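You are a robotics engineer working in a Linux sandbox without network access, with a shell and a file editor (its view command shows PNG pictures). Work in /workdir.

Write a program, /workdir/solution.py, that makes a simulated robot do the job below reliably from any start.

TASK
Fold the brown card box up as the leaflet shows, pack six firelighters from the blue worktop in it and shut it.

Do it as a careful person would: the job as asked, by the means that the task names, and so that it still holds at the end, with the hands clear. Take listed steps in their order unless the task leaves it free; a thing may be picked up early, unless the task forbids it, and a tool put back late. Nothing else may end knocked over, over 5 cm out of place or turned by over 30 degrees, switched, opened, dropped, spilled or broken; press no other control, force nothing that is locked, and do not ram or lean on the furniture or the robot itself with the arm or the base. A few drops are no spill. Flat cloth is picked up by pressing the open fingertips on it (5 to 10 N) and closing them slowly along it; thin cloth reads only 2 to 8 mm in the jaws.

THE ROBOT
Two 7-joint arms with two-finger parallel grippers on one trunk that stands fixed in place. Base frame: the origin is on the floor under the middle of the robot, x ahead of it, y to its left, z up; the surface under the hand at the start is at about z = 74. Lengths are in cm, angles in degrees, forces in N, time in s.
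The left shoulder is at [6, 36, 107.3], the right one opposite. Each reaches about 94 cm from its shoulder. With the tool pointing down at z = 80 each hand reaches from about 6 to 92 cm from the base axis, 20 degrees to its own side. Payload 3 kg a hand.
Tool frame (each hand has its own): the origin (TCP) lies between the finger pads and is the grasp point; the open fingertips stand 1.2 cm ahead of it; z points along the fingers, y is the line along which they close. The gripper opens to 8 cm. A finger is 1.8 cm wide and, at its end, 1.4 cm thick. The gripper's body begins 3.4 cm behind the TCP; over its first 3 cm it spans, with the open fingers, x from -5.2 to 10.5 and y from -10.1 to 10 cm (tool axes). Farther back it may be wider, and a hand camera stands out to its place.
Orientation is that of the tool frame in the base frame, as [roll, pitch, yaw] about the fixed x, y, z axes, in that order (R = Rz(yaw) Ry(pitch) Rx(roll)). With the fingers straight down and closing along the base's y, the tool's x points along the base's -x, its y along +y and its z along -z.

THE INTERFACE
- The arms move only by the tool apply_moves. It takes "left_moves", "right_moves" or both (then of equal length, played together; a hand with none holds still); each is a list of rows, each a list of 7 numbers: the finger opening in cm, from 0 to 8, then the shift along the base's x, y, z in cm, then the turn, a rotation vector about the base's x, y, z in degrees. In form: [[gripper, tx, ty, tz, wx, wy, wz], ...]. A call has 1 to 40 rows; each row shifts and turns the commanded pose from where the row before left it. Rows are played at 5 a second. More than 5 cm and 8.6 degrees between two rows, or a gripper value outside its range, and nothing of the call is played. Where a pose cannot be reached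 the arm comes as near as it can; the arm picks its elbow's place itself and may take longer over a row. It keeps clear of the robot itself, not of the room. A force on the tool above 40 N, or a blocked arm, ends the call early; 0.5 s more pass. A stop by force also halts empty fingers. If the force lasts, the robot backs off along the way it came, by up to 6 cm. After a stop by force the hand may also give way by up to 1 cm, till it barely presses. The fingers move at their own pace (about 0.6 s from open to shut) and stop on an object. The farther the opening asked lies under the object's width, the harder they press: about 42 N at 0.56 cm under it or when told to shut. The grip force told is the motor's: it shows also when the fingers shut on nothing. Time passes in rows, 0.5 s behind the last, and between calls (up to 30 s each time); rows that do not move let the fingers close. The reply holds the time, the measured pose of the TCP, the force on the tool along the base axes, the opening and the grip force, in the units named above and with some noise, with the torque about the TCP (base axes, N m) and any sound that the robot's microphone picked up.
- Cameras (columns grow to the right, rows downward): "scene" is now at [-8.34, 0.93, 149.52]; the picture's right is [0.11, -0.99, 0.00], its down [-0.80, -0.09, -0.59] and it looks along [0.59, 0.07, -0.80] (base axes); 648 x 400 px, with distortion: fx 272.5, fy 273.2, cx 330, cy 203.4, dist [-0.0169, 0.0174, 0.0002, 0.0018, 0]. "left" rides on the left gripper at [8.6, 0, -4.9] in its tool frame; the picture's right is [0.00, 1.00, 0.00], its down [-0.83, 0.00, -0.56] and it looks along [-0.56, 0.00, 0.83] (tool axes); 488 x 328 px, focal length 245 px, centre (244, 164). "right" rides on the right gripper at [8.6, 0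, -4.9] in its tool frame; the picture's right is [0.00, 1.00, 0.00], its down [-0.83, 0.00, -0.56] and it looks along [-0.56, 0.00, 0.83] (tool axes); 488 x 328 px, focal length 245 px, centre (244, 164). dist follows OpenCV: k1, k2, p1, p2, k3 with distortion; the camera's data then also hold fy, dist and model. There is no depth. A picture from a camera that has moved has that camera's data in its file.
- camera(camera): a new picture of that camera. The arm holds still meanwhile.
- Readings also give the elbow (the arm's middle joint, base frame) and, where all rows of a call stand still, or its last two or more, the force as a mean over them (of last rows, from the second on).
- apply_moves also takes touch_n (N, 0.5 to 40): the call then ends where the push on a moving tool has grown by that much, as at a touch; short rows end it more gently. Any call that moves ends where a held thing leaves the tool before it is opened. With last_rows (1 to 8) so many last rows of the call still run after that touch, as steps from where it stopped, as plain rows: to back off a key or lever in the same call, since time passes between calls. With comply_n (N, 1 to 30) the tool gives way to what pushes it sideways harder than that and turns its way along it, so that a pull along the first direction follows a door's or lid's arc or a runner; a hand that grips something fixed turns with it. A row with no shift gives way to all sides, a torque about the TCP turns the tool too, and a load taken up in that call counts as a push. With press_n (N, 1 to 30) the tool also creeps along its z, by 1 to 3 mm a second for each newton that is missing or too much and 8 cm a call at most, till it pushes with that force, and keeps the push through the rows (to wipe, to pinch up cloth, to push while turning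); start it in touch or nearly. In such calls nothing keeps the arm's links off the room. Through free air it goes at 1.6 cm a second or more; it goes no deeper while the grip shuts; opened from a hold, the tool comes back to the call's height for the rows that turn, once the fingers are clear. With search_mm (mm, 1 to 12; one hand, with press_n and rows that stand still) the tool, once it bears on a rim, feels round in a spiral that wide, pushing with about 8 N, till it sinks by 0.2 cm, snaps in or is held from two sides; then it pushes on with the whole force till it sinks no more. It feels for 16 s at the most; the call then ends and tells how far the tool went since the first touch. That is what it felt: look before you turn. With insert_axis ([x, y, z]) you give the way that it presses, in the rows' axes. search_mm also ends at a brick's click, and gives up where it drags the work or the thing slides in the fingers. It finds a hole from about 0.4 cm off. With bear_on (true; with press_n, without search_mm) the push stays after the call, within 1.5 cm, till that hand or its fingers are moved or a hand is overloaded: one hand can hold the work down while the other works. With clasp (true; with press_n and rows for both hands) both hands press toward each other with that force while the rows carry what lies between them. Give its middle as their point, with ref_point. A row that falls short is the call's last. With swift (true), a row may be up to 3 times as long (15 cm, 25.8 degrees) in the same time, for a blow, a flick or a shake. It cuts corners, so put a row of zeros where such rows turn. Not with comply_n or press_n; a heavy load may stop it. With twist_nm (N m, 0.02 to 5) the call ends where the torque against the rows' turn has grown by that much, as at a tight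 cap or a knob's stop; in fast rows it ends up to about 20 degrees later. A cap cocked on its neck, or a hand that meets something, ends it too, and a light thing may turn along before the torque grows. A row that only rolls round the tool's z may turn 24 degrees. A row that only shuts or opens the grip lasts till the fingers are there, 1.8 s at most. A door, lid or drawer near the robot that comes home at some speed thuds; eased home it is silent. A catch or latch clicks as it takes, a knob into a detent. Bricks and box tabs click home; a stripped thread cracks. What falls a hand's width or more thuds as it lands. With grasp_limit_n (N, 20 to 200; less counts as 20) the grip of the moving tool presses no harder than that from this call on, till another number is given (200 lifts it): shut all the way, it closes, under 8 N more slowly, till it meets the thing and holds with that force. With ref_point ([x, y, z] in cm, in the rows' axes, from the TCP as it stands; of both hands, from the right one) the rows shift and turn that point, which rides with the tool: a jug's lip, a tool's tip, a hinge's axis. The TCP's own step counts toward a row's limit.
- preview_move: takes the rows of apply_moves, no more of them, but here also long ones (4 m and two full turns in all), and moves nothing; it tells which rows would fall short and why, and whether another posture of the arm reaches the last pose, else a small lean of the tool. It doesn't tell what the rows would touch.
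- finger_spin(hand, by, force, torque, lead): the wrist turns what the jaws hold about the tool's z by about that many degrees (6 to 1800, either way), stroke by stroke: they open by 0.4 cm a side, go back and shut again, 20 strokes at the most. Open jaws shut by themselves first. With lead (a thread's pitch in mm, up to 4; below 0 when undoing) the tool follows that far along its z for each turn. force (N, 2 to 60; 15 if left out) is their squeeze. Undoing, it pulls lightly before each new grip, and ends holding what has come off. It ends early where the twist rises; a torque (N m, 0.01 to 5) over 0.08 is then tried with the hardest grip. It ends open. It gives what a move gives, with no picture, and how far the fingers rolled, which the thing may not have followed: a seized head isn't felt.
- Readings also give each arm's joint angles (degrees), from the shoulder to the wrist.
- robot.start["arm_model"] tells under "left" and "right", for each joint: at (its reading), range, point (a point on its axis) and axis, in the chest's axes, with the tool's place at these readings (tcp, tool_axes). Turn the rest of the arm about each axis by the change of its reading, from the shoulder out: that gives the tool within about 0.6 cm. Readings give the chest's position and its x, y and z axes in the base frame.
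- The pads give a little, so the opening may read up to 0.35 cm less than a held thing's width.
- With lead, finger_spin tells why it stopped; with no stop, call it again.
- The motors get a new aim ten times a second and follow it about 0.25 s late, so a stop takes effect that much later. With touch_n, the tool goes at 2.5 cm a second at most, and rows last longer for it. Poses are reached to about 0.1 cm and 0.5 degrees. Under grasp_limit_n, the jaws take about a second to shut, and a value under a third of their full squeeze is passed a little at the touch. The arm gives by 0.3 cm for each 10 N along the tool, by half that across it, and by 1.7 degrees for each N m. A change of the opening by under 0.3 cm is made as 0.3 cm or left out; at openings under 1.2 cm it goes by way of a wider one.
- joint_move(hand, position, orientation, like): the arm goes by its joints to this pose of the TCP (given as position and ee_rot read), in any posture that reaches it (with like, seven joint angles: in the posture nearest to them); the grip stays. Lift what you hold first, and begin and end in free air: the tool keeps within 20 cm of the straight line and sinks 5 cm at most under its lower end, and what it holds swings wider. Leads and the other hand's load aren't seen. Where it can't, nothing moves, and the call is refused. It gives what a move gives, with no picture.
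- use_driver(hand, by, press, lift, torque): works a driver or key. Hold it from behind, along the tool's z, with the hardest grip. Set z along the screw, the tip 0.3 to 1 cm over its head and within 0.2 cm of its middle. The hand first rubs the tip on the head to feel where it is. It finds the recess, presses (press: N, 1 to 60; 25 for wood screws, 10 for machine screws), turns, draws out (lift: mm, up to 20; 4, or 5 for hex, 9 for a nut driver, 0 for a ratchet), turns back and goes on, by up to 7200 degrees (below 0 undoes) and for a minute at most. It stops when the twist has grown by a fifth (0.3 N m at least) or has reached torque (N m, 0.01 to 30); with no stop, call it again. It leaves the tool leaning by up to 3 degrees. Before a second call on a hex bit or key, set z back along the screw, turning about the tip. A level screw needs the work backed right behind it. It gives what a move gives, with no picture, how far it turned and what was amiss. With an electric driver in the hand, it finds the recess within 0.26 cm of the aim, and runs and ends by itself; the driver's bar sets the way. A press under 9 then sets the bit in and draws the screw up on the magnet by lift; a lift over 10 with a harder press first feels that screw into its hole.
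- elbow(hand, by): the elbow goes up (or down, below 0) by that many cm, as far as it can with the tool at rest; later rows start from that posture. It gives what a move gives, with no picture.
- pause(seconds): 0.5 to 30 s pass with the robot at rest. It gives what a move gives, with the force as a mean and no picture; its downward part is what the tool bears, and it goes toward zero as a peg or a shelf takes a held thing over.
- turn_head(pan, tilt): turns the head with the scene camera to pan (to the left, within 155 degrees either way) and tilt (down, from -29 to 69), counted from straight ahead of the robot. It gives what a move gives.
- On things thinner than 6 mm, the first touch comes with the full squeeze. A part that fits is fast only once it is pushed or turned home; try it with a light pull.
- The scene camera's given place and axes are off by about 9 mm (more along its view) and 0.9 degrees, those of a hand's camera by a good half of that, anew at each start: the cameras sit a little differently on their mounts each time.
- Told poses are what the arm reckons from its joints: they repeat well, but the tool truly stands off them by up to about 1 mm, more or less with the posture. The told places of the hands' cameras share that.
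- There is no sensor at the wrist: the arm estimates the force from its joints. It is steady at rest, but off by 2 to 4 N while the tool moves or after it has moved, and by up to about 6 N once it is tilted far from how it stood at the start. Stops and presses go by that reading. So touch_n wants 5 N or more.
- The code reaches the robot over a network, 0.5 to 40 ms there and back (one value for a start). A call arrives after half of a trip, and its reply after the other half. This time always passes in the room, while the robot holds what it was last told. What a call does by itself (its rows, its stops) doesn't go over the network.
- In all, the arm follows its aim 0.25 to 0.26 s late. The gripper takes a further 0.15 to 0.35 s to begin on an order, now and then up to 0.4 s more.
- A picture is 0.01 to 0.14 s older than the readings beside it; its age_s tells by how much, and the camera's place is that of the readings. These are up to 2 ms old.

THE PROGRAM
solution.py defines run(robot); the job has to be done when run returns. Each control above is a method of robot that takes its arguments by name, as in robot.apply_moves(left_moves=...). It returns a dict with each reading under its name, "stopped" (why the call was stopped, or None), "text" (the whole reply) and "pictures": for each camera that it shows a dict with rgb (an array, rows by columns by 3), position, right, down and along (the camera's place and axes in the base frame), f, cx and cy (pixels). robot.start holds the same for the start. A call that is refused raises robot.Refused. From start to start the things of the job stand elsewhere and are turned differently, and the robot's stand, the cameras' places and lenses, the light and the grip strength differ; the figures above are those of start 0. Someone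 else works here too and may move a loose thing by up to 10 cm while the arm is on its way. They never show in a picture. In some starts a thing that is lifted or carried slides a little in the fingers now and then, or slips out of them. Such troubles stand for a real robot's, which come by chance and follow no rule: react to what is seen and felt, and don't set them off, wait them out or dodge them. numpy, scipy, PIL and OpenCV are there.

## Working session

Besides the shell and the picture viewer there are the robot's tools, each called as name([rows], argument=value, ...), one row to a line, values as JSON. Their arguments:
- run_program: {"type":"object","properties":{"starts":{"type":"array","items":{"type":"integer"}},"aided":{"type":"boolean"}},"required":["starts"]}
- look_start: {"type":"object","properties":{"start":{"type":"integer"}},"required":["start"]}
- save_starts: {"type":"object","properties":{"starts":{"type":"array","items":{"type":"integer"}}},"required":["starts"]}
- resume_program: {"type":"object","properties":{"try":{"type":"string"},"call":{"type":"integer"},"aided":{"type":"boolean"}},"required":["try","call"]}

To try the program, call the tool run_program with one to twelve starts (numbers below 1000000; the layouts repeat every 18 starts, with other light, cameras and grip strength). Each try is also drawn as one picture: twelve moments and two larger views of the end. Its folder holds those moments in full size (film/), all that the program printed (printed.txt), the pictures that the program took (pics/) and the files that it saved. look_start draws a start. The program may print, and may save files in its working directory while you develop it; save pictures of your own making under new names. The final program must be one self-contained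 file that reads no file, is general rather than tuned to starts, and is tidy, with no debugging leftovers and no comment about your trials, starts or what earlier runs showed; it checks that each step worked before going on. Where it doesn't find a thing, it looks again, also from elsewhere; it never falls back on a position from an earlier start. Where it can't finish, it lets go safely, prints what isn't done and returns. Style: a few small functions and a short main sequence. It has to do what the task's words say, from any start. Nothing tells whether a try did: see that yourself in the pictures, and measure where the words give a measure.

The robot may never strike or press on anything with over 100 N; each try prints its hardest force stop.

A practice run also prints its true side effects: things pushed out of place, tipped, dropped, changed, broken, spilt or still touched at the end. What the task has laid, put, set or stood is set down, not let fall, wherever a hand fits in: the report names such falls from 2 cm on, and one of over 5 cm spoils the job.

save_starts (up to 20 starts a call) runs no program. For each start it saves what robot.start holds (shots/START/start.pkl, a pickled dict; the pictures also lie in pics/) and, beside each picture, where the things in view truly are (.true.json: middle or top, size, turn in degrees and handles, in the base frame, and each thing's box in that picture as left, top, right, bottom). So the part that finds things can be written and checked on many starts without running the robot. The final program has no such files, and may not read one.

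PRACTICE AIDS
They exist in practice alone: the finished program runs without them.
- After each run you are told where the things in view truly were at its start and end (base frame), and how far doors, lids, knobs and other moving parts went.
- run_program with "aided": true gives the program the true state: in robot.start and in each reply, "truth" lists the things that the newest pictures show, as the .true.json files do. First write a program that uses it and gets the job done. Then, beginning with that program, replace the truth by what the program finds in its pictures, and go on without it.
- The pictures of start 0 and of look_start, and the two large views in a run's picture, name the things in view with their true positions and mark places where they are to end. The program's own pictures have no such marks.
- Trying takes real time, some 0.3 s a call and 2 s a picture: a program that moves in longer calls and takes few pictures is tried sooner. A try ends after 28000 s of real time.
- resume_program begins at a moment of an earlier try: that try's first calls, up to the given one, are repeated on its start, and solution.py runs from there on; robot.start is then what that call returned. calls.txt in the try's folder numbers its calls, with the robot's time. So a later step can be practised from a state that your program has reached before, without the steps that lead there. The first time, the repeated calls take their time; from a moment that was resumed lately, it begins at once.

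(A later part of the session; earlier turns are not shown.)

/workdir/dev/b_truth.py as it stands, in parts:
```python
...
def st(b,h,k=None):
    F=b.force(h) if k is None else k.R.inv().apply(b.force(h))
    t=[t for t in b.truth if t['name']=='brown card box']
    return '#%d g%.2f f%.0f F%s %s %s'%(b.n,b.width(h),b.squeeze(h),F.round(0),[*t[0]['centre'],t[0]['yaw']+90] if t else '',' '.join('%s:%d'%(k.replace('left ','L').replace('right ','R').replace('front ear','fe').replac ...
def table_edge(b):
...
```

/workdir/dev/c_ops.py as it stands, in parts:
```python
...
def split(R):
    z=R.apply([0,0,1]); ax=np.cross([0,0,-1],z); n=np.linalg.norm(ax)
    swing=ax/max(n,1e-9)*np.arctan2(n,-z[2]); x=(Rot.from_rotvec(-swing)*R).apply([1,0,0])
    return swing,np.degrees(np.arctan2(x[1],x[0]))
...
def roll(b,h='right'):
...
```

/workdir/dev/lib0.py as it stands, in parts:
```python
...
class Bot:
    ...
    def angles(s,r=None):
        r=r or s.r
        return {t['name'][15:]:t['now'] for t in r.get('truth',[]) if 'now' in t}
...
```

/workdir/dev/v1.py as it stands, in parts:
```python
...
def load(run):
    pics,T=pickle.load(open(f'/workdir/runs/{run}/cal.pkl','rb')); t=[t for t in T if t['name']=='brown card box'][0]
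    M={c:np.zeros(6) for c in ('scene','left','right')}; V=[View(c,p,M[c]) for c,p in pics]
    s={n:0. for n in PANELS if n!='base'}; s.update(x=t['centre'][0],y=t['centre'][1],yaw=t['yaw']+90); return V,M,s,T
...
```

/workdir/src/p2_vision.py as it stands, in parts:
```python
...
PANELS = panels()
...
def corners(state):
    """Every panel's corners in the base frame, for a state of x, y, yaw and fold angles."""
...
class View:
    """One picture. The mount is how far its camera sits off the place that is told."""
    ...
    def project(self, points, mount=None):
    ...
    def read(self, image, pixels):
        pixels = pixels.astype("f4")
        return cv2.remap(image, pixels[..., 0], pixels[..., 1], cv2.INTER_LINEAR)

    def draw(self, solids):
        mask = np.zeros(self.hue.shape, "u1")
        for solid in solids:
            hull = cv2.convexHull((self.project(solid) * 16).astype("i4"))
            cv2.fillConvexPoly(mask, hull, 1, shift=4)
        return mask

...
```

```bash
cd /workdir; cat > dev/v4.py <<'E'
exec(open('/workdir/dev/v1.py').read().split("if __name__")[0])
import json,glob,os
def shot(n):
    S=pickle.load(open(f'/workdir/shots/{n}/start.pkl','rb')); T=[]
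    for c in ('scene','left','right'):
        for t in json.load(open(f'/workdir/shots/{n}/pics/000_{c}.true.json'))['things']:
            if 'centre' in t and not any(u['name']==t['name'] and u['centre']==t['centre'] for u in T): T.append(t)
    t=[t for t in T if t['name']=='brown card box'][0]
    s={n:0. for n in PANELS if n!='base'}; s.update(x=t['centre'][0],y=t['centre'][1],yaw=t['yaw']+90)
    return S,s,np.array([t['centre'] for t in T if t['name']=='firelighter']),T
if __name__=='__main__':
  for n in sorted(map(int,os.listdir('/workdir/shots'))):
    S,s,D,T=shot(n); out=[]
    for c,p in S['pictures'].items():
        v=View(c,p,np.zeros(6)); m=cv2.erode(v.draw(corners(s)),np.ones((15,15)))>0
        card=np.median(v.hue[m]) if m.any() else np.nan
        hs=[]
        for d in D:
            x,y=v.project(d+[0,0,1.3]).astype(int)
            if 10<x<v.hue.shape[1]-10 and 10<y<v.hue.shape[0]-10: hs.append(np.percentile(v.hue[y-9:y+9,x-9:x+9],88))
        out.append('%s %.3f %s'%(c[0],card,np.array(hs).round(2)))
    print(n,len(D),' '.join(out))
E
python3 dev/v4.py
```

```text
0 6 s 0.233 [0.33 0.33 0.33 0.33 0.33 0.33] r 0.235 [0.38 0.38] l 0.231 [0.34]
1 6 s 0.233 [0.33 0.32 0.29 0.32 0.31 0.33] r 0.235 [0.36 0.36] l 0.230 []
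2 6 s 0.237 [0.33 0.3  0.33 0.31 0.33 0.32] r 0.239 [0.35 0.34] l 0.239 [0.37 0.36 0.38]
3 6 s 0.233 [0.32 0.32 0.31 0.33 0.33 0.32] r 0.239 [0.36] l 0.237 [0.36 0.36 0.35 0.36]
4 6 s 0.229 [0.31 0.3  0.29 0.28 0.31 0.27] r 0.235 [0.37] l 0.235 [0.36]
5 6 s 0.233 [0.32 0.32 0.3  0.33 0.32 0.32] r 0.240 [0.36 0.35] l 0.237 [0.37 0.36 0.39]
6 6 s 0.234 [0.27 0.3  0.28 0.26 0.32 0.32] r 0.239 [0.35 0.36 0.37] l 0.237 [0.37 0.37 0.36 0.34]
7 6 s 0.236 [0.34 0.33 0.34 0.33 0.33 0.34] r 0.236 [0.35] l 0.238 [0.37]
8 6 s 0.232 [0.32 0.32 0.32 0.32 0.33 0.33] r 0.238 [0.35] l 0.236 [0.37]
9 6 s 0.234 [0.3  0.32 0.32 0.33 0.33 0.33] r 0.235 [] l 0.234 [0.37]
10 6 s 0.233 [0.32 0.32 0.32 0.33 0.32 0.33] r 0.240 [0.36 0.38] l 0.237 [0.36]
11 6 s 0.235 [0.33 0.32 0.32 0.32 0.33 0.31] r 0.239 [0.37 0.36 0.37] l 0.236 [0.36 0.36 0.36 0.35]
12 6 s 0.229 [0.31 0.32 0.32 0.32 0.33 0.33] r 0.227 [0.34 0.33 0.34 0.36] l 0.231 [0.35 0.37]
13 6 s 0.235 [0.33 0.34 0.33 0.33 0.33 0.33] r 0.236 [] l 0.234 [0.35 0.35]
14 6 s 0.233 [0.32 0.32 0.32 0.32 0.33 0.32] r 0.238 [0.37 0.36] l 0.237 [0.36 0.36]
15 6 s 0.233 [0.33 0.33 0.34 0.34 0.34 0.33] r 0.236 [0.36 0.36] l 0.237 [0.37]
16 6 s 0.234 [0.32 0.33 0.33 0.33 0.32 0.33] r 0.235 [0.36 0.37 0.35] l 0.236 [0.37]
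17 6 s 0.235 [0.33 0.33 0.33 0.32 0.32 0.33] r 0.239 [0.36] l 0.238 [0.37 0.35]
18 6 s 0.232 [0.33 0.33 0.33 0.33 0.33 0.33] r 0.232 [] l 0.233 [0.36 0.34]
19 6 s 0.231 [0.33 0.32 0.32 0.32 0.33 0.33] r 0.236 [0.36 0.36] l 0.234 []
20 6 s 0.229 [0.31 0.3  0.31 0.25 0.31 0.31] r 0.237 [0.37 0.34 0.36] l 0.236 [0.34 0.36 0.36]
21 6 s 0.236 [0.33 0.32 0.31 0.33 0.33 0.32] r 0.239 [0.35] l 0.238 [0.36 0.35 0.35 0.36]
22 6 s 0.229 [0.29 0.3  0.33 0.32 0.28 0.33] r 0.234 [0.35] l 0.238 [0.35 0.37 0.37]
23 6 s 0.235 [0.33 0.33 0.33 0.33 0.33 0.33] r 0.233 [] l 0.237 [0.36 0.36]
24 6 s 0.233 [0.32 0.32 0.32 0.31 0.33 0.32] r 0.233 [0.34 0.37 0.37] l 0.235 [0.36 0.36 0.36 0.33]
25 6 s 0.232 [0.33 0.32 0.33 0.31 0.33 0.33] r 0.236 [0.35] l 0.234 [0.37 0.35]
26 6 s 0.236 [0.33 0.34 0.33 0.33 0.34 0.34] r 0.237 [0.36 0.35] l 0.235 [0.39]
27 6 s 0.236 [0.33 0.33 0.33 0.33 0.33 0.33] r 0.241 [0.35] l 0.240 [0.36 0.36 0.36]
28 6 s 0.233 [0.31 0.31 0.32 0.32 0.32 0.32] r 0.234 [0.36] l 0.236 [0.36 0.38]
29 6 s 0.233 [0.33 0.33 0.33 0.32 0.33 0.32] r 0.237 [0.36] l 0.239 [0.37 0.37 0.37 0.36]
30 6 s 0.234 [0.32 0.32 0.32 0.33 0.33 0.33] r 0.239 [0.35 0.36 0.36] l 0.238 [0.37 0.39]
31 6 s 0.234 [0.32 0.28 0.31 0.33 0.29 0.32] r 0.236 [] l 0.234 [0.36]
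32 6 s 0.232 [0.32 0.32 0.32 0.32 0.33 0.32] r 0.233 [0.37 0.36] l 0.236 [0.36 0.36]
33 6 s 0.227 [0.32 0.31 0.33 0.32 0.33 0.32] r 0.230 [0.35] l 0.229 [0.37]
34 6 s 0.232 [0.32 0.32 0.33 0.33 0.32 0.33] r 0.233 [0.36 0.34] l 0.232 [0.39]
35 6 s 0.234 [0.33 0.32 0.33 0.32 0.31 0.33] r 0.244 [0.37] l 0.238 [0.37 0.34]
```

```bash
cd /workdir; python3 - <<'E'
import pickle
S=pickle.load(open('shots/1/start.pkl','rb'))
for h in ('left','right'):
    m=S['arm_model'][h]
    print(h, m if not isinstance(m,dict) else {k:(v if k!='joints' else [(j['at'],j['range']) for j in v]) for k,v in m.items()})
print(S.keys())
E
cut -c1-170 runs/054_start1/log.txt | tail -32; cut -c1-170 runs/056_start1/log.txt; head -3 runs/056_start1/calls.txt; tail -3 runs/056_start1/calls.txt; nproc
```

```text
left {'at': [6.04, 0.69, 2.18, 125.09, -0.07, 54.09, 8.24], 'range': [[-164.0, 164.0], [-99.0, 99.0], [-164.0, 164.0], [6.0, 174.0], [-164.0, 164.0], [-33.0, 179.0], [-209.0, 119.0]], 'point': [[6.0, 36.0, 0.0], [6.0, 36.0, 0.0], [6.38, 35.96, 31.6], [14.54, 34.78, 31.5], [50.15, 29.63, 15.74], [50.15, 29.63, 15.74], [58.88, 28.36, 5.06]], 'axis': [[0.0, 0.0, -1.0], [0.1052, 0.9944, 0.0], [-0.012, 0.0013, -0.9999], [0.1431, 0.9897, -0.0005], [-0.8028, 0.1163, 0.5847], [0.1438, 0.9896, 0.0005], [-0.0022, -0.0002, 1.0]], 'slides': [False, False, False, False, False, False, False], 'tcp': [58.9, 28.37, -4.94], 'tool_axes': [[-1.0, 0.0005, -0.0022], [0.0005, 1.0, 0.0002], [0.0022, 0.0002, -1.0]]}
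right {'at': [5.64, -11.7, 6.39, 133.51, 1.45, 58.12, 11.13], 'range': [[-164.0, 164.0], [-99.0, 99.0], [-164.0, 164.0], [6.0, 174.0], [-164.0, 164.0], [-33.0, 179.0], [-209.0, 119.0]], 'point': [[6.0, -36.0, 0.0], [6.0, -36.0, 0.0], [-0.38, -36.63, 30.94], [7.52, -34.93, 32.61], [43.75, -27.59, 19.33], [43.75, -27.59, 19.33], [52.39, -25.91, 8.63]], 'axis': [[0.0, 0.0, 1.0], [-0.0983, 0.9952, 0.0], [-0.2018, -0.0199, 0.9792], [-0.2062, 0.9782, -0.0226], [0.8333, 0.1635, -0.5281], [-0.1932, 0.9812, -0.0011], [0.0003, -0.001, -1.0]], 'slides': [False, False, False, False, False, False, False], 'tcp': [52.39, -25.92, -1.37], 'tool_axes': [[-1.0, -0.0001, -0.0003], [-0.0001, 1.0, -0.001], [0.0003, -0.001, -1.0]]}
dict_keys(['stopped', 'text', 'time_s', 'left_position', 'left_ee_rot', 'left_wrist_force', 'left_moment', 'left_grip_width', 'left_finger_force', 'left_joint angles', 'left_elbow', 'right_position', 'right_ee_rot', 'right_wrist_force', 'right_moment', 'right_grip_width', 'right_finger_force', 'right_joint angles', 'right_elbow', 'chest position', 'chest axes', 'head pan, tilt', 'pictures', 'arm_model'])
 set #33 g4.44 f17 F[1. 1. 1.] [44.4, 6.1, 74.1, 269.0] back:42 Lbe:84 Rbe:84
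 set #41 g4.51 f18 F[ 2. -3.  5.] [44.6, 6.1, 74.1, 269.0] back:42 Lbe:84 Rbe:84
 set #49 g4.44 f19 F[ 1. -0.  2.] [44.6, 6.1, 74.1, 269.0] back:42 Lbe:84 Rbe:84
 jump [33.9, -6.4, -26.7, 136.5, -4.0, 49.2, -80.0] [14.9, -5.7, -7.7, 136.5, -1.3, 49.1, -81.9]
  push #60 g0.00 f0 F[ 0. -2.  0.] [44.5, 6.1, 74.1, 269.0] Lw:90 lid:6 lid flap:68 Rw:94
  lid 20 #61 g0.00 f0 F[ 1. -3.  1.] [44.6, 6.1, 74.1, 269.0] Lw:90 lid:13 lid flap:68 Rw:94
  lid 35 #62 g0.00 f0 F[ 2. -2.  3.] [44.6, 6.1, 74.1, 269.0] Lw:90 lid:27 lid flap:68 Rw:94
  lid 48 #63 g0.00 f0 F[ 2. -3.  0.] [44.5, 5.8, 75.1, 269.0] back:91 Lw:90 lid:38 lid flap:68 Rw:94
  lid 58 #64 g0.00 f0 F[ 1. -2.  3.] [44.6, 6.1, 74.1, 269.0] Lw:90 lid:51 lid flap:68 Rw:94
  lid 67 #65 g0.00 f0 F[ 0. -2.  2.] [44.6, 6.1, 74.1, 269.0] Lw:90 lid:62 lid flap:68 Rw:94
  up #66 g0.00 f6 F[ 1.  1. -1.] [44.6, 6.1, 74.1, 269.0] Lw:90 lid:62 lid flap:68 Rw:94
  take #67 g0.00 f6 F[1. 1. 1.] [44.6, 6.1, 74.1, 269.0] Lw:90 lid:64 lid flap:78 Rw:94
  away #68 g0.00 f6 F[ 1.  1. -0.] [44.6, 6.1, 74.1, 269.0] back:90 Lbe:90 lid:64 lid flap:78 Rbe:90
  stop #69 g0.00 f0 F[ 1. -2.  2.] [44.6, 6.1, 74.1, 269.0] back:90 Lbe:90 lid:64 lid flap:78 Rbe:90
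  tuck 67 80 #70 g0.00 f6 F[0. 2. 0.] [44.5, 6.0, 74.1, 269.0] back:89 Lbe:89 lid:66 lid flap:80 Rbe:89 [ 1. -2.  2.]
  tuck 68 88 #71 g0.00 f6 F[-2.  0.  2.] [44.5, 6.0, 74.1, 269.0] back:88 Lbe:89 lid:68 lid flap:84 Rbe:89 [ 2. -2.  2.]
  tuck 70 98 #72 g0.00 f6 F[-0.  1.  0.] [44.5, 6.9, 74.1, 269.0] back:69 Lbe:88 lid:43 lid flap:77 Rbe:88 [ 2. -1.  2.]
  tuck 73 104 #73 g0.00 f6 F[-1.  2.  3.] [44.6, 7.1, 74.1, 269.0] back:66 Lbe:87 Lw:90 lid:45 Rbe:87 [ 3. -2.  1.]
  tuck 77 103 #74 g0.00 f6 F[-0.  1. -0.] [44.6, 7.4, 74.1, 269.0] back:62 Lbe:87 Lw:90 lid:39 Rbe:87 [ 1. -1.  2.]
  tuck 80 101 #75 g0.00 f6 F[-0.  2.  2.] [44.6, 7.4, 74.1, 269.0] back:62 Lbe:87 lid:39 Rbe:87 [ 1. -1.  2.]
  tuck 82.5 100 #76 g0.00 f6 F[-1. -2. 12.] [44.6, 7.5, 74.1, 269.0] back:61 Lbe:87 lid:39 Rbe:87 [ 1. -1.  2.]
  let #77 g0.00 f6 F[3. 1. 6.] [44.6, 9.3, 74.1, 269.0] back:51 Lbe:86 lid:38 Rbe:86
  over #79 g0.00 f6 F[-1.  1.  2.] [44.7, 10.1, 74.1, 269.0] back:49 Lbe:86 lid:34 Rbe:86
  down #80 g0.00 f6 F[0. 1. 1.] [44.7, 10.2, 74.1, 269.0] back:49 Lbe:86 lid:34 Rbe:86
  free #81 g0.00 f6 F[0. 1. 1.] [44.7, 10.2, 74.1, 269.0] back:49 lid:34 Rbe:86
  off #82 g0.00 f6 F[-0.  0. -1.] [44.7, 10.2, 74.1, 269.0] back:49 lid:34 Rbe:86
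  off #83 g0.00 f6 F[ 0.  1. -1.] [44.7, 10.2, 74.1, 269.0] back:49 Lbe:86 Lw:90 lid:34 lid flap:70 Rbe:86 Rw:93
 jump [51.2, -8.0, -43.5, 136.3, -7.5, 49.8, -77.4] [6.0, -5.5, 1.1, 136.3, -0.2, 49.4, -82.8]
 jump [17.2, -5.7, -10.0, 136.4, -1.5, 49.2, -81.6] [10.0, -5.6, -2.8, 136.4, -0.5, 49.2, -82.3]
#87 g0.00 f6 F[ 2. -0. -0.] [44.7, 10.2, 74.1, 269.0] Lw:90 lid:34 lid flap:70
#88 g0.00 f6 F[ 2. -0.  0.] [44.7, 10.2, 74.1, 269.0] Lw:90 lid:34 lid flap:70
{'lid flap': 69.6, 'lid': 33.8, 'right lid wing': 93.4, 'left lid wing': 90.0, 'back wall': 49.1, 'right back ear': 85.5, 'left back ear': 85.5, 'right side': 89.0}
[ 5.69 -0.    5.78]
  near #1 g0.00 f6 F[0. 2. 1.] [44.6, 6.0, 74.1, 269.0] back:89 Lbe:89 lid:63 lid flap:80 Rbe:89
  V #2 g6.02 f0 F[ 3. -2.  2.] [44.6, 6.0, 74.1, 269.0] back:90 Lbe:90 lid:61 lid flap:81 Rbe:90
  tuck 67 82 #3 g0.00 f6 F[-3.  2.  0.] [44.6, 6.1, 74.1, 269.0] back:90 Lbe:90 lid:65 lid flap:85 Rbe:90 [ 2. -1.  2.]
  tuck 70 92 #4 g0.00 f6 F[-2.  1.  0.] [44.6, 6.0, 74.1, 269.0] back:89 Lbe:89 lid:71 lid flap:89 Rbe:89 [ 2. -2.  1.]
  tuck 73 102 #5 g0.00 f6 F[-4.  1.  0.] [44.7, 6.0, 74.1, 269.0] back:87 Lbe:89 lid:77 lid flap:92 Rbe:89 [ 1. -1.  1.]
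  tuck 76 103 #6 g0.00 f6 F[-3.  1.  0.] [44.7, 6.0, 74.1, 269.0] back:87 Lbe:89 lid:80 lid flap:95 Rbe:89 [ 2. -1.  1.]
  tuck 79 102 #7 g0.00 f6 F[-3. -0. -1.] [44.6, 6.0, 74.1, 269.0] back:87 Lbe:89 lid:83 lid flap:92 Rbe:89 [ 4. -1.  2.]
  tuck 82 101 #8 g0.00 f6 F[-1.  1.  4.] [44.6, 6.0, 74.1, 269.0] back:88 Lbe:89 lid:84 lid flap:92 Rbe:89 [ 4. -1.  4.]
  let #10 g0.00 f6 F[1. 1. 0.] [44.6, 6.0, 74.1, 269.0] back:88 Lbe:89 lid:84 lid flap:92 Rbe:89
  down 86 #12 g6.02 f0 F[1. 0. 4.] [44.6, 6.1, 74.1, 269.0] back:86 Lbe:89 lid:90 lid flap:88 Rbe:89
  down 90 #13 g6.02 f0 F[ 0. -1.  4.] [44.6, 6.1, 74.1, 269.0] back:87 Lbe:90 lid:93 lid flap:86 Rbe:90
  down 93 #14 g6.04 f1 F[ 1. -1.  5.] [44.6, 6.1, 74.1, 269.0] back:88 Lbe:90 lid:94 lid flap:85 Rbe:90
  off #15 g6.02 f0 F[ 0. -1. -0.] [44.6, 6.1, 74.1, 269.0] back:87 Lbe:89 lid:96 lid flap:84 Rbe:89
  off #16 g0.00 f6 F[-1.  1. -1.] [44.6, 6.1, 74.1, 269.0] back:87 Lbe:89 lid:96 lid flap:84 Rbe:89
 jump [23.0, -5.8, -15.9, 136.2, -2.0, 49.4, -81.6] [11.8, -5.6, -4.7, 136.4, -0.6, 49.2, -82.5]
#19 g0.00 f6 F[0. 0. 0.] [44.6, 6.1, 74.1, 269.0] back:87 front:89 inner:90 Lbe:89 Lw:90 Lside:90 lid:96 lid flap:84 Rbe:89 Rw:93 Rside:90 wall top:89
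{'wall top': 89.1, 'front wall': 89.2, 'inner wall': 89.9, 'lid flap': 83.8, 'left side': 89.6, 'left lid wing': 90.0, 'lid': 95.6, 'left back ear': 89.3, 'right lid wing
{'wall top': 89.1, 'front wall': 89.2, 'inner wall': 89.9, 'lid flap': 83.8, 'left side': 89.6, 'left lid wing': 90.0, 'lid': 95.6, 'left back ear': 89.3, 'right lid wing
{'wall top': 89.1, 'front wall': 89.2, 'inner wall': 89.9, 'lid flap': 83.8, 'left side': 89.6, 'left lid wing': 90.0, 'lid': 95.6, 'left back ear': 89.3, 'right lid wing
{'back wall': 87.0, 'lid': 95.6, 'left side': 89.6, 'right side': 89.6, 'wall top': 89.1, 'inner wall': 89.9, 'front wall': 89.2}
1 1.9 s apply_moves
2 3.2 s apply_moves
3 5.5 s apply_moves
553 1751.4 s camera
554 1753.5 s apply_moves
555 1753.5 s camera
2
```

```bash
cd /workdir
cat > src/p1_motion.py <<'E'
"""Fold a roll-end card box, pack six firelighters in it and shut it.

Lengths are in cm and angles in degrees. The box has its own frame: the origin lies on
the worktop under the middle of its base, u runs toward the lid and v to the left.
"""
import cv2
import numpy as np
from scipy.optimize import least_squares
from scipy.spatial.transform import Rotation

TABLE, CARD = 74.0, 0.3
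TIP, FINGER, HALF_FINGER = 1.22, 1.4, 0.88   # tips ahead of the TCP, thickness, half width
HANDS = ("left", "right")
SIGN = {"left": 1, "right": -1}
OTHER = {"left": "right", "right": "left"}


class Failed(Exception):
    """A step did not go as it should."""


# ---------------------------------------------------------------- geometry

def sin(a):
    return np.sin(np.radians(a))


def cos(a):
    return np.cos(np.radians(a))


def unit(a):
    return np.array([cos(a), sin(a)])


def heading(d):
    return np.degrees(np.arctan2(d[1], d[0]))


def wrap(a):
    return (a + 180) % 360 - 180


def rx(a):
    return Rotation.from_euler("x", a, degrees=True)


def ry(a):
    return Rotation.from_euler("y", a, degrees=True)


def rz(a):
    return Rotation.from_euler("z", a, degrees=True)


def down(azimuth):
    """Fingers straight down, with the hand's camera toward the azimuth."""
    return rz(azimuth - 180) * ry(180)


def put(point, turn, opening, part=(0, 0, 0)):
    """The pose that brings a part of the tool, given in tool axes, to a point."""
    return np.array(point, float) - turn.apply(part), turn, opening


def lean_and_azimuth(turn):
    z = turn.apply([0, 0, 1])
    axis = np.cross([0, 0, -1], z)
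    size = np.linalg.norm(axis)
    lean = axis / max(size, 1e-9) * np.arctan2(size, -z[2])
    return lean, heading((Rotation.from_rotvec(-lean) * turn).apply([1, 0, 0]))


def from_shoulder(hand, point):
    return np.array([point[0] - 6, point[1] - 36 * SIGN[hand]])


def twist(hand, point, azimuth):
    """How far the wrist is wound up; it can go from about -25 to 295."""
    return (SIGN[hand] * (azimuth - heading(from_shoulder(hand, point))) + 45) % 360 - 45


class Frame:
    """An upright frame on the worktop."""

    def __init__(self, x, y, yaw):
        self.origin, self.yaw, self.turn = np.array([x, y, TABLE]), yaw, rz(yaw)

    def __call__(self, *point):
        return self.origin + self.turn.apply(point)

    def put(self, point, turn, opening, part=(0, 0, 0)):
        return put(self(*point), self.turn * turn, opening, part)

    def moved(self, pose, *by):
        return (pose[0] + self.turn.apply(by), *pose[1:])


# ---------------------------------------------------------------- arms

class Arms:
    """Moves the hands along ways: lists of poses (position, orientation, opening)."""

    def __init__(self, robot):
        self.robot, self.reply, self.clicks = robot, robot.start, 0
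        self.aim = {hand: (*self.pose(hand), 8) for hand in HANDS}

    def call(self, control, **arguments):
        try:
            reply = getattr(self.robot, control)(**arguments)
        except self.robot.Refused as refusal:
            raise Failed(f"the robot refused a call: {refusal}") from refusal
        self.reply = {**self.reply, **reply}
        self.clicks += sum(line.count("click") for line in reply["text"].splitlines()
                           if line.startswith("heard"))
        return reply

    def pose(self, hand):
        return (np.array(self.reply[hand + "_position"], float),
                Rotation.from_euler("xyz", self.reply[hand + "_ee_rot"], degrees=True))

    def force(self, hand):
        return np.array(self.reply[hand + "_wrist_force"])

    def width(self, hand):
        return self.reply[hand + "_grip_width"]

    def take_stock(self, *hands):
        """Go on from where the hands really are."""
        for hand in hands:
            self.aim[hand] = (*self.pose(hand), self.aim[hand][2])

    def rows(self, hand, way, step, turn):
        rows = []
        for goal in way:
            shift = goal[0] - self.aim[hand][0]
            spin = (goal[1] * self.aim[hand][1].inv()).as_rotvec(degrees=True)
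            n = int(max(np.linalg.norm(shift) / step, np.linalg.norm(spin) / turn) - 1e-6) + 1
            rows += [[float(x) for x in (goal[2], *shift / n, *spin / n)]] * n
            self.aim[hand] = goal
        return rows

    def move(self, ways, step=4.5, turn=8, **options):
        """Play the ways from the last aim on; tell why that stopped, if it did."""
        rows = {hand: self.rows(hand, way, step, turn) for hand, way in ways.items()}
        n = max(map(len, rows.values()))
        for played in rows.values():
            played += [[played[-1][0], 0, 0, 0, 0, 0, 0]] * (n - len(played))
        for i in range(0, n, 40):
            moves = {hand + "_moves": played[i:i + 40] for hand, played in rows.items()}
            if self.call("apply_moves", **moves, **options)["stopped"]:
                self.take_stock(*HANDS)
                return self.reply["stopped"]
        return None

    def work(self, ways, step=4.5, turn=8, **options):
        """Play ways that nothing should stop."""
        stopped = self.move(ways, step, turn, **options)
        if stopped:
            raise Failed(stopped)

    def is_at(self, hand, goal):
        position, turn = self.pose(hand)
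        return (np.linalg.norm(position - goal[0]) < 0.6
                and np.degrees((turn * goal[1].inv()).magnitude()) < 5)

    def go(self, ways, step=4.5):
        """Move through free air and make sure that the hands arrive."""
        for _ in range(2):
            self.take_stock(*ways)
            self.work(ways, step)
            if all(self.is_at(hand, way[-1]) for hand, way in ways.items()):
                return
            ways = {hand: way[-1:] for hand, way in ways.items()}
        raise Failed("a hand could not get to its place")

    def travel(self, goals, height=95):
        """Go up, across and down, winding the wrists the way they can go."""
        ways = {}
        for hand, goal in goals.items():
            start, turn = self.pose(hand)
            start[2] = max(start[2], height)
            end = np.array([*goal[0][:2], max(goal[0][2], height)])
            (lean0, azimuth0), (lean1, azimuth1) = lean_and_azimuth(turn), lean_and_azimuth(goal[1])
            twist0, twist1 = twist(hand, start, azimuth0), twist(hand, end, azimuth1)
            ways[hand] = [(start, turn, self.aim[hand][2])]
            for t in np.linspace(0, 1, 2 + int(abs(twist1 - twist0) / 60))[1:]:
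                point = start + t * (end - start)
                azimuth = (heading(from_shoulder(hand, point))
                           + SIGN[hand] * (twist0 + t * (twist1 - twist0)))
                lean = Rotation.from_rotvec(lean0 + t * (lean1 - lean0))
                ways[hand].append((point, lean * down(azimuth), goal[2]))
            ways[hand].append(goal)
        self.go(ways)

    def rest(self):
        """Take the hands aside, and unwind an arm whose posture has drifted."""
        homes = {hand: put([52, 40 * s, 101], down(90 * s), 8) for hand, s in SIGN.items()}
        try:
            self.travel(homes)
        except Failed:
            if min(self.pose(hand)[0][2] for hand in HANDS) < 94:
                raise
        for hand, home in homes.items():
            joints = self.reply[hand + "_joint angles"]
            if abs(joints[0] - joints[2]) > 20 or not self.is_at(hand, home):
                self.call("joint_move", hand=hand, position=home[0].tolist(),
                          orientation=home[1].as_euler("xyz", degrees=True).tolist(),
                          like=[0, 0, 0, 130, 0, 50, -90])
                self.take_stock(hand)

    def grip(self, hand, opening, rows=2, **options):
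        return self.move({hand: [(*self.aim[hand][:2], opening)] * rows}, **options)

    def pinch(self, hand, force, least=0.1, most=0.7):
        """Shut the jaws and make sure that they hold something of the expected width."""
        self.grip(hand, 0, 3, grasp_limit_n=force)
        if not least < self.width(hand) < most:
            raise Failed("the fingers missed their hold")

    def press(self, hand, force, **options):
        """Bear on what lies just under the fingers, gently at first."""
        self.grip(hand, self.aim[hand][2], 6, press_n=6)
        for _ in range(3):
            self.take_stock(hand)
            if not self.grip(hand, self.aim[hand][2], 8, press_n=force, **options):
                return self.take_stock(hand)
        raise Failed("a hand could not bear on the box")

    def let_go(self):
        """Loosen both hands, draw them back along their fingers and take them aside."""
        self.take_stock(*HANDS)
        ways = {}
        for hand in HANDS:
            position, turn = self.pose(hand)
            opening = min(self.width(hand) + 1, 8)
            ways[hand] = [(position, turn, opening)] * 4
            ways[hand].append((position - turn.apply([0, 0, 5]), turn, opening))
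        self.move(ways, 1.5)
        self.rest()

    def wait(self, seconds):
        self.call("pause", seconds=seconds)
E
cat > src/p2_vision.py <<'E'


# ---------------------------------------------------------------- the box

def mirrored(half):
    return half + [(u, -v) for u, v in reversed(half)]


def panels():
    """Name: (parent, a point of the crease, outward direction, outline in the flat blank)."""
    table = {
        "base": (None, (0, 0), 0, mirrored([(-7.16, 9.15), (7.17, 9.15)])),
        "front": ("base", (-7.16, 0), 180, mirrored([(-11.06, 9.15), (-7.16, 9.15)])),
        "top": ("front", (-11.06, 0), 180, mirrored([(-11.71, 8.7), (-11.06, 8.7)])),
        "inner": ("top", (-11.71, 0), 180, mirrored([(-15.3, 8.7), (-11.71, 8.7)])),
        "back": ("base", (7.17, 0), 0, mirrored([(7.17, 9.15), (11.1, 9.15)])),
        "lid": ("back", (11.05, 0), 0, mirrored([(11.05, 8.75), (24.39, 8.75)])),
        "flap": ("lid", (24.39, 0), 0, mirrored([(24.39, 8.15), (27.43, 7.05)])),
    }
    for side, s in SIGN.items():
        for name, parent, (u, v), outward, outline in (
            (" side", "base", (0, 9.15), 90,
             [(-6.83, 9.15), (6.83, 9.15), (6.83, 13.05), (-6.83, 13.05)]),
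            (" front ear", side + " side", (-6.83, 11), 180,
             [(-6.83, 9.4), (-6.83, 12.85), (-9.7, 12.85), (-11.75, 11.9), (-11.75, 9.4)]),
            (" back ear", side + " side", (6.83, 11), 0,
             [(6.83, 9.4), (6.83, 12.85), (9.55, 12.85), (11.55, 11.8), (11.55, 9.4)]),
            (" wing", "lid", (19.5, 8.7), 90,
             [(11.8, 8.7), (12.6, 10.1), (13.8, 11.1), (15.3, 11.7), (22.5, 11.7), (23.7, 8.7)]),
            (" tab", "inner", (0, 0), 0, [(-15.6, 3.2), (-15.6, 6.7), (-15.3, 6.7), (-15.3, 3.2)]),
        ):
            table[side + name] = (parent, (u, s * v), s * outward, [(a, s * b) for a, b in outline])
    return table


PANELS = panels()
SLABS = {name: np.array([(u, v, z) for z in (0, CARD) for u, v in panel[3]])
         for name, panel in PANELS.items()}
FOLDS = [name for name in PANELS if name != "base" and "tab" not in name]


def placings(box):
    """Every panel's turn and shift, for a box given by x, y, yaw and its fold angles."""
    placed = {None: (rz(box["yaw"]).as_matrix(), np.array([box["x"], box["y"], TABLE]))}
    for name, (parent, hinge, outward, _) in PANELS.items():
        axis = np.array([sin(outward), -cos(outward), 0])
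        fold = cv2.Rodrigues(axis * np.radians(box.get(name, 0)))[0]
        pivot = np.array([*hinge, CARD / 2])
        turn, shift = placed[parent]
        placed[name] = turn @ fold, shift + turn @ (pivot - fold @ pivot)
    return placed


def corners(box):
    placed = placings(box)
    return [SLABS[name] @ placed[name][0].T + placed[name][1] for name in PANELS]


# ---------------------------------------------------------------- pictures

def thick(mask, size):
    """What is left of a mask without its slivers."""
    return cv2.erode(mask.astype("u1"), np.ones((size, size))) > 0


class View:
    """One picture. The mount is how far its camera sits off the place that is told."""

    def __init__(self, camera, picture, mount):
        self.camera, self.picture, self.mount = camera, picture, mount
        rgb = picture["rgb"] if camera == "scene" else picture["rgb"][:238]   # not the fingers
        rgb = cv2.GaussianBlur(rgb.astype("f4"), (0, 0), 0.7)
        hue = (rgb[..., 0] - rgb[..., 2]) / (rgb.sum(2) + 20)
        worktop = np.median(rgb[hue < np.percentile(hue, 12)], axis=0)
        rgb *= worktop.mean() / worktop
        self.warmth = rgb[..., 0] - rgb[..., 2]
        self.hue = self.warmth / (rgb.sum(2) + 20)   # grey 0.08, card 0.23, firelighter 0.33
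        self.blue = (self.hue < 0.04) & (rgb.sum(2) > 0.4 * worktop.sum())
        self.brown = self.hue > 0.15
        self.card = self.brown & thick(~thick(self.hue > 0.29, 3), 7)

    def project(self, points, mount=None):
        told, mount = self.picture, self.mount if mount is None else mount
        axes = np.array([told["right"], told["down"], told["along"]], float)
        local = (points - np.array(told["position"])) @ axes.T - mount[:3]
        local = local @ cv2.Rodrigues(np.radians(mount[3:]))[0]
        flat = local[..., :2] / np.maximum(local[..., 2:], 1)
        k1, k2, p1, p2, _ = told.get("dist", [0] * 5)
        r2 = np.minimum((flat ** 2).sum(-1, keepdims=True), 4)
        flat = flat * (1 + k1 * r2 + k2 * r2 ** 2 + 2 * flat @ [[p2], [p1]]) + r2 * [p2, p1]
        return flat * [told["f"], told.get("fy", told["f"])] + [told["cx"], told["cy"]]

    def read(self, image, pixels):
        pixels = pixels.astype("f4")
        return cv2.remap(image.astype("f4"), pixels[..., 0], pixels[..., 1], cv2.INTER_LINEAR)

    def plan(self, xs, ys, height):
        """The pixels of a level grid."""
        return self.project(np.stack(np.meshgrid(xs, ys, TABLE + height, indexing="ij"), -1)[:, :, 0])

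    def draw(self, solids):
        mask = np.zeros(self.hue.shape, "u1")
        for solid in solids:
            hull = cv2.convexHull((self.project(solid) * 16).astype("i4"))
            cv2.fillConvexPoly(mask, hull, 1, shift=4)
        return mask > 0

    def misfit(self, solids):
        """The pixels that gainsay the solids' being there."""
        return np.where(self.draw(solids), ~self.brown, self.card)

    def shows(self, solids):
        drawn = self.draw(solids)
        wrong = thick(self.misfit(solids), 5) & ~thick(~drawn, 21)
        return wrong.sum() < 0.004 * drawn.sum()

    def outline(self, solids):
        """Points on the outer rim of the solids: pairs of corners, shares and normals."""
        pairs, shares, first = [], [], 0
        pixels = self.project(np.concatenate(solids))
        for solid in solids:
            hull = first + cv2.convexHull(pixels[first:first + len(solid)].astype("f4"),
                                          returnPoints=False)[:, 0]
            for a, b in zip(hull, np.roll(hull, -1)):
                n = int(min(np.linalg.norm(pixels[b] - pixels[a]), 600) / 4)
                pairs += [(a, b)] * n
                shares += [(i + 0.5) / n for i in range(n)]
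            first += len(solid)
        pairs, shares = np.array(pairs, int).reshape(-1, 2), np.array(shares)[:, None]
        along = pixels[pairs[:, 1]] - pixels[pairs[:, 0]]
        normals = along[:, ::-1] * [1, -1] / np.linalg.norm(along, axis=1, keepdims=True)
        points = pixels[pairs[:, 0]] + shares * along
        beyond = points[:, None] + normals[:, None] * [[2], [4]]
        free = self.read(self.draw(solids), beyond).max(1) < 0.1
        return pairs[free], shares[free], normals[free], points[free]

    def rim(self, points, normals, reach):
        """How far along each normal brown gives way to something else, and whether it does."""
        steps = np.arange(-reach - 2, reach + 2.1, 0.5)
        lines = points[:, None] + normals[:, None] * steps[:, None]
        warmth, hue = self.read(self.warmth, lines), self.read(self.hue, lines)
        inside = self.read(np.ones_like(self.hue), lines).min(1) > 0.99
        drop = (hue[:, :-8] - hue[:, 8:]) * (hue[:, :-8] > 0.15) * (hue[:, 8:] < 0.13)
        rows, best = np.arange(len(points)), (drop * (1 - 0.02 * abs(steps[4:-4]))).argmax(1)
        found = inside & (drop[rows, best] > 0.09)
        around = warmth[rows[:, None], best[:, None] + np.arange(9)]
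        high, low = around[:, :1], around[:, -1:]
        share = np.clip((around - low) / np.maximum(high - low, 1), 0, 1).sum(1)
        return steps[best] + 0.5 * (share - 0.5), found

    def firelighters(self):
        """The middles of the bright orange rings."""
        xs, ys = np.arange(17, 95, 0.1), np.arange(-68, 68, 0.1)
        pixels = self.plan(xs, ys, 2.7)
        r = 0.1 * np.hypot(*np.mgrid[-29:30, -29:30])
        face, around = (r > 0.9) & (r < 2.2), (r > 2.35) & (r < 2.9)

        def mean(image, ring):
            return cv2.filter2D(self.read(image, pixels), -1, ring / ring.sum())

        score = mean(self.warmth, face) - mean(self.warmth, around)
        peaks = (score == cv2.dilate(score, np.ones((55, 55)))) & (mean(self.hue, face) > 0.275)
        return [np.array([xs[i], ys[j]]) for i, j in np.argwhere(peaks & (score > 10))]

    def edges(self):
        """Where the worktop ends toward the robot, along a number of lines."""
        xs = np.arange(41.5, 17, -0.05)
        pixels = self.plan(xs, np.arange(-30, 31, 2), 0)
        blue, brown = self.read(self.blue, pixels), self.read(self.brown, pixels)
        inside = self.read(np.ones_like(self.hue), pixels) > 0.99
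        return [xs[i] for j, i in enumerate(np.argmax(blue < 0.5, axis=0))
                if inside[:i + 20, j].all() and not brown[:i + 20, j].any()]


def search(views, box, steps):
    """Change the box's numbers, one at a time and ever finer, till it covers what is seen."""
    def cost(trial):
        solids = corners(trial)
        return (sum(view.misfit(solids).sum() for view in views)
                + sum(30 * abs(trial[name] - box[name]) / step for name, step in steps.items()))

    best = box
    for share in (1, 1, 0.4, 0.4, 0.15):
        for name, step in steps.items():
            values = best[name] + share * step * np.arange(-3, 4)
            best = min(({**best, name: value} for value in values
                        if name not in FOLDS or -20 <= value <= 135), key=cost)
    return best


def refine(views, box, spread, mounts=(), reaches=(6, 3, 2)):
    """Fit the box, and the mounts of the named cameras, to the rims in the views.

    The spread tells which of the box's numbers are free, and how far off each may be.
    """
    names = list(spread)
    cameras = {view.camera: view.mount for view in views if view.camera in mounts}
    guess = np.concatenate([[box[name] for name in names], *cameras.values()])
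    scale = np.concatenate([list(spread.values()), np.ones(6 * len(cameras))])

    def unpack(values):
        return ({**box, **dict(zip(names, values))},
                dict(zip(cameras, values[len(names):].reshape(-1, 6))))

    def misses(values):
        trial, moved = unpack(values)
        points, found = np.concatenate(corners(trial)), []
        for view, (pairs, shares, normals, seen) in zip(views, rims):
            spots = points[pairs[:, 0]] * (1 - shares) + points[pairs[:, 1]] * shares
            found.append(((view.project(spots, moved.get(view.camera)) - seen) * normals).sum(1))
        return np.concatenate([*found, (values - guess) / scale])

    values = guess
    for reach in reaches:
        rims, solids = [], corners(unpack(values)[0])
        for view in views:
            pairs, shares, normals, points = view.outline(solids)
            offsets, found = view.rim(points, normals, reach)
            seen = points + normals * offsets[:, None]
            rims.append((pairs[found], shares[found], normals[found], seen[found]))
        values = least_squares(misses, values, loss="cauchy", f_scale=reach / 3,
                               x_scale=scale, max_nfev=12).x
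        for camera, mount in unpack(values)[1].items():
            cameras[camera][:] = mount
    return unpack(values)[0]


PLACE = {"x": 4, "y": 4, "yaw": 10}


def locate(view, box):
    """Search for the box all over the worktop, turned any way."""
    starts = ({**box, "x": 48, "y": 0, "yaw": yaw} for yaw in range(0, 360, 60))
    return min((search([view], start, PLACE) for start in starts),
               key=lambda found: view.misfit(corners(found)).sum())


class Job:
    """What is known of the box and the worktop, and the looks that keep it up to date."""

    def __init__(self, robot):
        self.arms, self.edge, self.scene = Arms(robot), None, None
        self.mounts = {camera: np.zeros(6) for camera in ("scene", *HANDS)}
        self.box = dict.fromkeys([*PLACE, *FOLDS], 0.0)

    @property
    def frame(self):
        return Frame(*(self.box[name] for name in PLACE))

    def spot(self, panel, u, v, z, **angles):
        """Where a point of the flat blank lies in the box's frame, with these folds changed."""
        turn, shift = placings({**self.box, **dict.fromkeys(PLACE, 0), **angles})[panel]
        return turn @ (u, v, z) + shift - (0, 0, TABLE)

    def view(self, camera):
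        picture = self.arms.call("camera", camera=camera)["pictures"][camera]
        return View(camera, picture, self.mounts[camera])

    def overview(self):
        self.arms.rest()
        self.scene = self.view("scene")

    def side_views(self, forward=0, height=101):
        """Look at the box with both hands, from its left and right."""
        x, y, _ = self.frame(6, 0, 0)
        x, y = np.clip(x, 43, 60) + forward, np.clip(y, -14, 14)
        self.arms.travel({hand: put([x, y + 19 * s, height], down(90 * s), 8)
                          for hand, s in SIGN.items()})
        return [self.view(hand) for hand in HANDS]

    def survey(self):
        """Find the flat blank, tune the cameras on it and measure the worktop's edge."""
        for forward in (0, 4, -1):
            for mount in self.mounts.values():
                mount[:] = 0
            self.overview()
            self.box = locate(self.scene, self.box)
            views, middle = self.side_views(forward, 104), self.frame(6, 0, 0)
            middle[0] = min(middle[0], 58)
            for hand, s in SIGN.items():
                self.arms.rest()
                for azimuth, distance, tilt in ((75, 36, 10), (120, 30, 34), (185, 38, 0)):
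                    turn = rz(azimuth * s) * ry(-tilt) * down(0)
                    eye = middle - distance * turn.apply([-0.65, 0, 0.76])
                    self.arms.travel({hand: put(eye, turn, 8, (8.6, 0, -4.9))})
                    views.append(self.view(hand))
            self.overview()
            self.box = refine([self.scene, *views], self.box, PLACE, self.mounts, (16, 10, 6, 3, 2))
            edges = views[0].edges() + views[1].edges()
            if len(edges) > 5 and all(view.shows(corners(self.box)) for view in views):
                self.edge = np.median(edges)
                return
        raise Failed("the flat blank was not found")

    def look(self, expected=()):
        """Measure the box anew, and above all the folds that have been worked on."""
        self.box.update(expected)
        folds = list(expected)
        for forward, height in ((0, 101), (5, 106), (-1, 110)):
            self.overview()
            self.box = search([self.scene], self.box, PLACE)
            views = [self.scene, *self.side_views(forward, height)]
            self.box = search(views, self.box,
                              {**dict.fromkeys(folds, 25), "x": 0.5, "y": 0.5, "yaw": 1.5})
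            spread = {name: 5 if name in folds else 0.5 for name in FOLDS}
            self.box = refine(views, self.box, {**spread, **PLACE})
            if all(view.shows(corners(self.box)) for view in views):
                return self.arms.rest()
            self.box, folds = locate(self.scene, self.box), FOLDS
        raise Failed("the box could not be made out")

    def approach(self, hand, pose):
        """Bring a hand near the box, and see that the box has stayed where it was."""
        self.arms.travel({hand: pose})
        if thick(self.scene.card & self.view("scene").blue, 3).sum() > 20:
            raise Failed("the box has been moved")
E
cat > dev/v5.py <<'E'
exec(open('/workdir/dev/v4.py').read().split("if __name__=='__main__':\n  for n in")[0])
for n in sorted(map(int,os.listdir('/workdir/shots'))):
    S,s,D,T=shot(n); out=[]; t0=time.time()
    v=View('scene',S['pictures']['scene'],np.zeros(6)); b=locate(v,s); t1=time.time()
    for c,p in S['pictures'].items():
        F=View(c,p,np.zeros(6)).firelighters()
        out.append('%s%d %s'%(c[0],len(F),np.array([np.linalg.norm(D[:,:2]-f,axis=1).min() for f in F]).round(1)))
    print(n,np.array([b['x']-s['x'],b['y']-s['y'],wrap(b['yaw']-s['yaw'])]).round(1),round(t1-t0,1),round(time.time()-t1,1),' '.join(out))
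E
python3 dev/v5.py
```

```text
0 [ 1.3 -0.1  0.5] 0.8 0.8 s6 [0.9 1.1 0.9 1.3 1.2 1.6] r2 [0.5 0.7] l1 [0.8]
1 [-1.7 -1.4 -0.5] 0.7 0.7 s6 [2.6 2.3 2.3 2.4 2.7 2.8] r2 [0.3 0.4] l0 []
2 [-0.9 -1.2 -0.5] 0.7 0.8 s6 [2.1 2.3 2.1 2.7 2.9 3.1] r2 [0.9 0.9] l3 [0.9 0.8 0.8]
3 [-0.4  2.3  0. ] 0.7 0.7 s6 [2.3 2.2 2.4 2.6 2.4 2.1] r1 [0.6] l4 [0.1 0.2 0.2 0.2]
4 [-0.3  3.3  0. ] 0.7 0.7 s4 [3.4 2.  2.1 3.7] r1 [0.1] l1 [1.1]
5 [ 1.8  1.2 -0.5] 0.7 0.7 s5 [2.1 1.8 1.7 2.2 1.6] r2 [1.  1.1] l3 [0.3 0.3 0.6]
6 [-1.4 -0.9  1. ] 0.7 0.7 s4 [2.  2.9 2.3 3.5] r3 [0.4 0.6 0.9] l4 [0.4 0.1 0.2 0.8]
7 [1.3 2.2 1. ] 0.7 0.7 s6 [2.1 2.3 2.2 2.2 2.3 2.6] r1 [0.3] l1 [0.4]
8 [2.9 0.  0. ] 0.7 0.8 s6 [1.6 1.7 2.7 2.6 2.9 2.4] r1 [0.4] l1 [0.4]
9 [ 0.6 -2.5 -0.5] 0.7 0.7 s6 [1.8 2.4 1.8 2.5 2.  2.7] r0 [] l1 [0.6]
10 [-0.1 -0.6 -1. ] 0.7 0.8 s6 [1.  0.4 0.3 1.1 1.  0.8] r2 [0.4 0.2] l1 [0.8]
11 [ 1.   0.9 -0.5] 0.7 0.7 s6 [1.5 0.9 0.9 1.8 1.6 1.1] r3 [0.6 0.6 0.4] l4 [0.5 0.8 0.7 0.4]
12 [-1.1  0.3  0.5] 0.7 0.8 s6 [1.5 1.4 1.5 1.6 1.7 1.9] r3 [0.6 0.6 0.5] l2 [0.4 0.8]
13 [3.  0.6 0.5] 0.7 0.7 s6 [2.4 2.3 2.3 2.6 2.7 3. ] r0 [] l2 [0.4 0.7]
14 [-0.1  0.3  0. ] 0.7 0.8 s5 [0.5 0.7 0.7 0.4 0.9] r2 [0.7 0.7] l2 [0.4 0.3]
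15 [ 0.7  2.2 -1. ] 0.7 0.7 s6 [2.4 2.7 2.9 2.2 2.6 2.3] r2 [0.3 0.1] l1 [0.4]
16 [-0.4 -1.3  0.5] 0.7 0.8 s6 [1.4 1.6 0.9 1.  1.8 1.2] r3 [0.3 0.3 0.9] l1 [0.1]
17 [0.8 0.2 0.5] 0.7 0.7 s6 [0.3 0.7 0.9 0.9 0.3 0.6] r1 [0.7] l2 [0.3 0.4]
18 [ 1.3  0.5 -1. ] 0.8 0.8 s6 [0.8 1.3 0.8 1.2 0.9 1.3] r0 [] l3 [1.1 0.4 0.4]
19 [1.9 0.4 0.5] 0.7 0.7 s6 [1.5 1.5 1.5 1.6 1.7 1.9] r2 [0.5 1. ] l0 []
20 [ 1.5 -1.2 -0.5] 0.7 0.7 s4 [2.  1.6 2.2 2. ] r3 [0.5 0.3 3.1] l3 [0.7 0.7 0.6]
21 [-0.4 -0.3  1.5] 0.7 0.7 s6 [0.7 0.5 0.4 0.6 0.3 0.2] r1 [0.6] l4 [0.3 0.9 0.7 1.3]
22 [ 1.9 -1.9  0.5] 0.7 0.7 s6 [2.5 2.6 2.5 2.9 2.7 2.7] r1 [0.9] l3 [1.2 0.4 0.7]
23 [ 0.8  0.2 -1. ] 0.7 0.7 s6 [0.9 0.4 0.2 1.  0.4 1. ] r0 [] l2 [0.6 0.6]
24 [2.  1.1 1.5] 0.7 0.7 s5 [2.1 1.9 2.2 2.1 2.2] r2 [0.1 0.1] l4 [0.8 1.  1.1 1.7]
25 [ 3.1  0.2 -1. ] 0.7 0.8 s6 [3.1 2.5 2.3 3.1 3.6 3.7] r1 [0.4] l2 [0.3 0.2]
26 [-1.1  1.  -0.5] 0.7 0.7 s6 [1.5 2.3 1.7 2.3 2.4 1.9] r2 [0.9 0.9] l1 [0.2]
27 [-1.  -0.7  0. ] 0.7 0.8 s6 [1.5 1.5 1.5 1.5 1.6 1.5] r1 [1.2] l3 [0.2 0.3 0.4]
28 [ 0.5  0.  -0.5] 0.7 0.7 s5 [0.1 0.1 0.1 0.1 0.1] r1 [1.1] l1 [0.6]
29 [ 1.6 -0.9  0. ] 0.7 0.8 s6 [1.8 1.9 2.1 2.  2.1 2.3] r1 [0.5] l4 [0.6 0.5 0.6 0.9]
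30 [0.5 1.3 0.5] 0.7 0.7 s6 [1.5 1.1 1.7 1.  1.3 1.6] r3 [0.2 0.3 0.9] l2 [0.4 0.3]
31 [-2.2 -0.1  0.5] 0.8 0.8 s6 [2.4 2.8 2.4 3.  2.8 3.5] r0 [] l1 [0.3]
32 [1.7 1.1 0. ] 0.7 0.7 s6 [1.5 1.6 1.6 2.  1.7 2.1] r2 [0.1 0.3] l2 [0.5 0.6]
33 [ 1.1  1.6 -1. ] 0.7 0.8 s6 [2.6 1.3 1.2 2.3 0.7 2.8] r1 [0.6] l1 [0.2]
34 [-1.2 -1.3 -2. ] 0.7 0.7 s6 [2.  2.2 1.6 1.7 2.7 2.1] r2 [0.7 0.7] l1 [0.5]
35 [ 2.8 -1.2  1. ] 0.7 0.8 s6 [2.5 2.8 2.9 3.2 2.7 3.3] r1 [0.6] l2 [0.5 0.7]
```

```bash
cd /workdir; cat > dev/v6.py <<'E'
exec(open('/workdir/dev/v4.py').read().split("if __name__=='__main__':\n  for n in")[0])
def peaks(self):
        xs, ys = np.arange(17, 95, 0.1), np.arange(-68, 68, 0.1)
        pixels = self.plan(xs, ys, 2.7)
        r = 0.1 * np.hypot(*np.mgrid[-29:30, -29:30])
        face, around = (r > 0.9) & (r < 2.2), (r > 2.35) & (r < 2.9)
        mean=lambda image, ring: cv2.filter2D(self.read(image, pixels), -1, ring / ring.sum())
        score = mean(self.warmth, face) - mean(self.warmth, around); h=mean(self.hue, r<1.7)
        pk = (score == cv2.dilate(score, np.ones((55, 55)))) & (h > 0.2)
        return [np.array([xs[i], ys[j],score[i,j],h[i,j],score[i,j]/mean(self.warmth,face)[i,j]]) for i, j in np.argwhere(pk & (score > 10))]
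ims=[]
for n in (4,5,6,14,20,24,28):
    S,s,D,T=shot(n); v=View('scene',S['pictures']['scene'],np.zeros(6))
    P=np.array(peaks(v)); d=np.array([np.linalg.norm(D[:,:2]-f[:2],axis=1).min() for f in P])
    print(n,P[d<4][:,3],P[d<4][:,4],'| false',P[d>=4][:,3].max().round(2),P[d>=4][:,4].max().round(2))
    im=v.picture['rgb'][...,::-1].copy()
    for q in D: cv2.circle(im,tuple(v.project(q).astype(int).tolist()),12,(0,255,0))
    ims.append(im[60:290,120:540])
cv2.imwrite('pics/v.png',np.vstack([np.hstack(ims[:3]),np.hstack(ims[3:6])]))
E
python3 dev/v6.py
```

```text
4 [0.32 0.32 0.32 0.32 0.31 0.31] [0.66 0.58 0.56 0.62 0.58 0.52] | false 0.22 0.34
5 [0.33 0.32 0.31 0.32 0.32 0.29] [0.57 0.61 0.6  0.57 0.53 0.53] | false 0.24 0.37
6 [0.32 0.32 0.32 0.31 0.31 0.31] [0.64 0.61 0.61 0.57 0.58 0.54] | false 0.23 0.37
14 [0.33 0.33 0.31 0.32 0.32 0.32] [0.61 0.55 0.56 0.54 0.54 0.51] | false 0.23 0.35
20 [0.31 0.31 0.31 0.31 0.31 0.27] [0.55 0.58 0.54 0.53 0.48 0.54] | false 0.22 0.35
24 [0.32 0.32 0.32 0.32 0.32 0.31] [0.58 0.57 0.55 0.52 0.53 0.52] | false 0.24 0.35
28 [0.32 0.33 0.32 0.32 0.31 0.31] [0.61 0.57 0.57 0.57 0.54 0.51] | false 0.22 0.35
```

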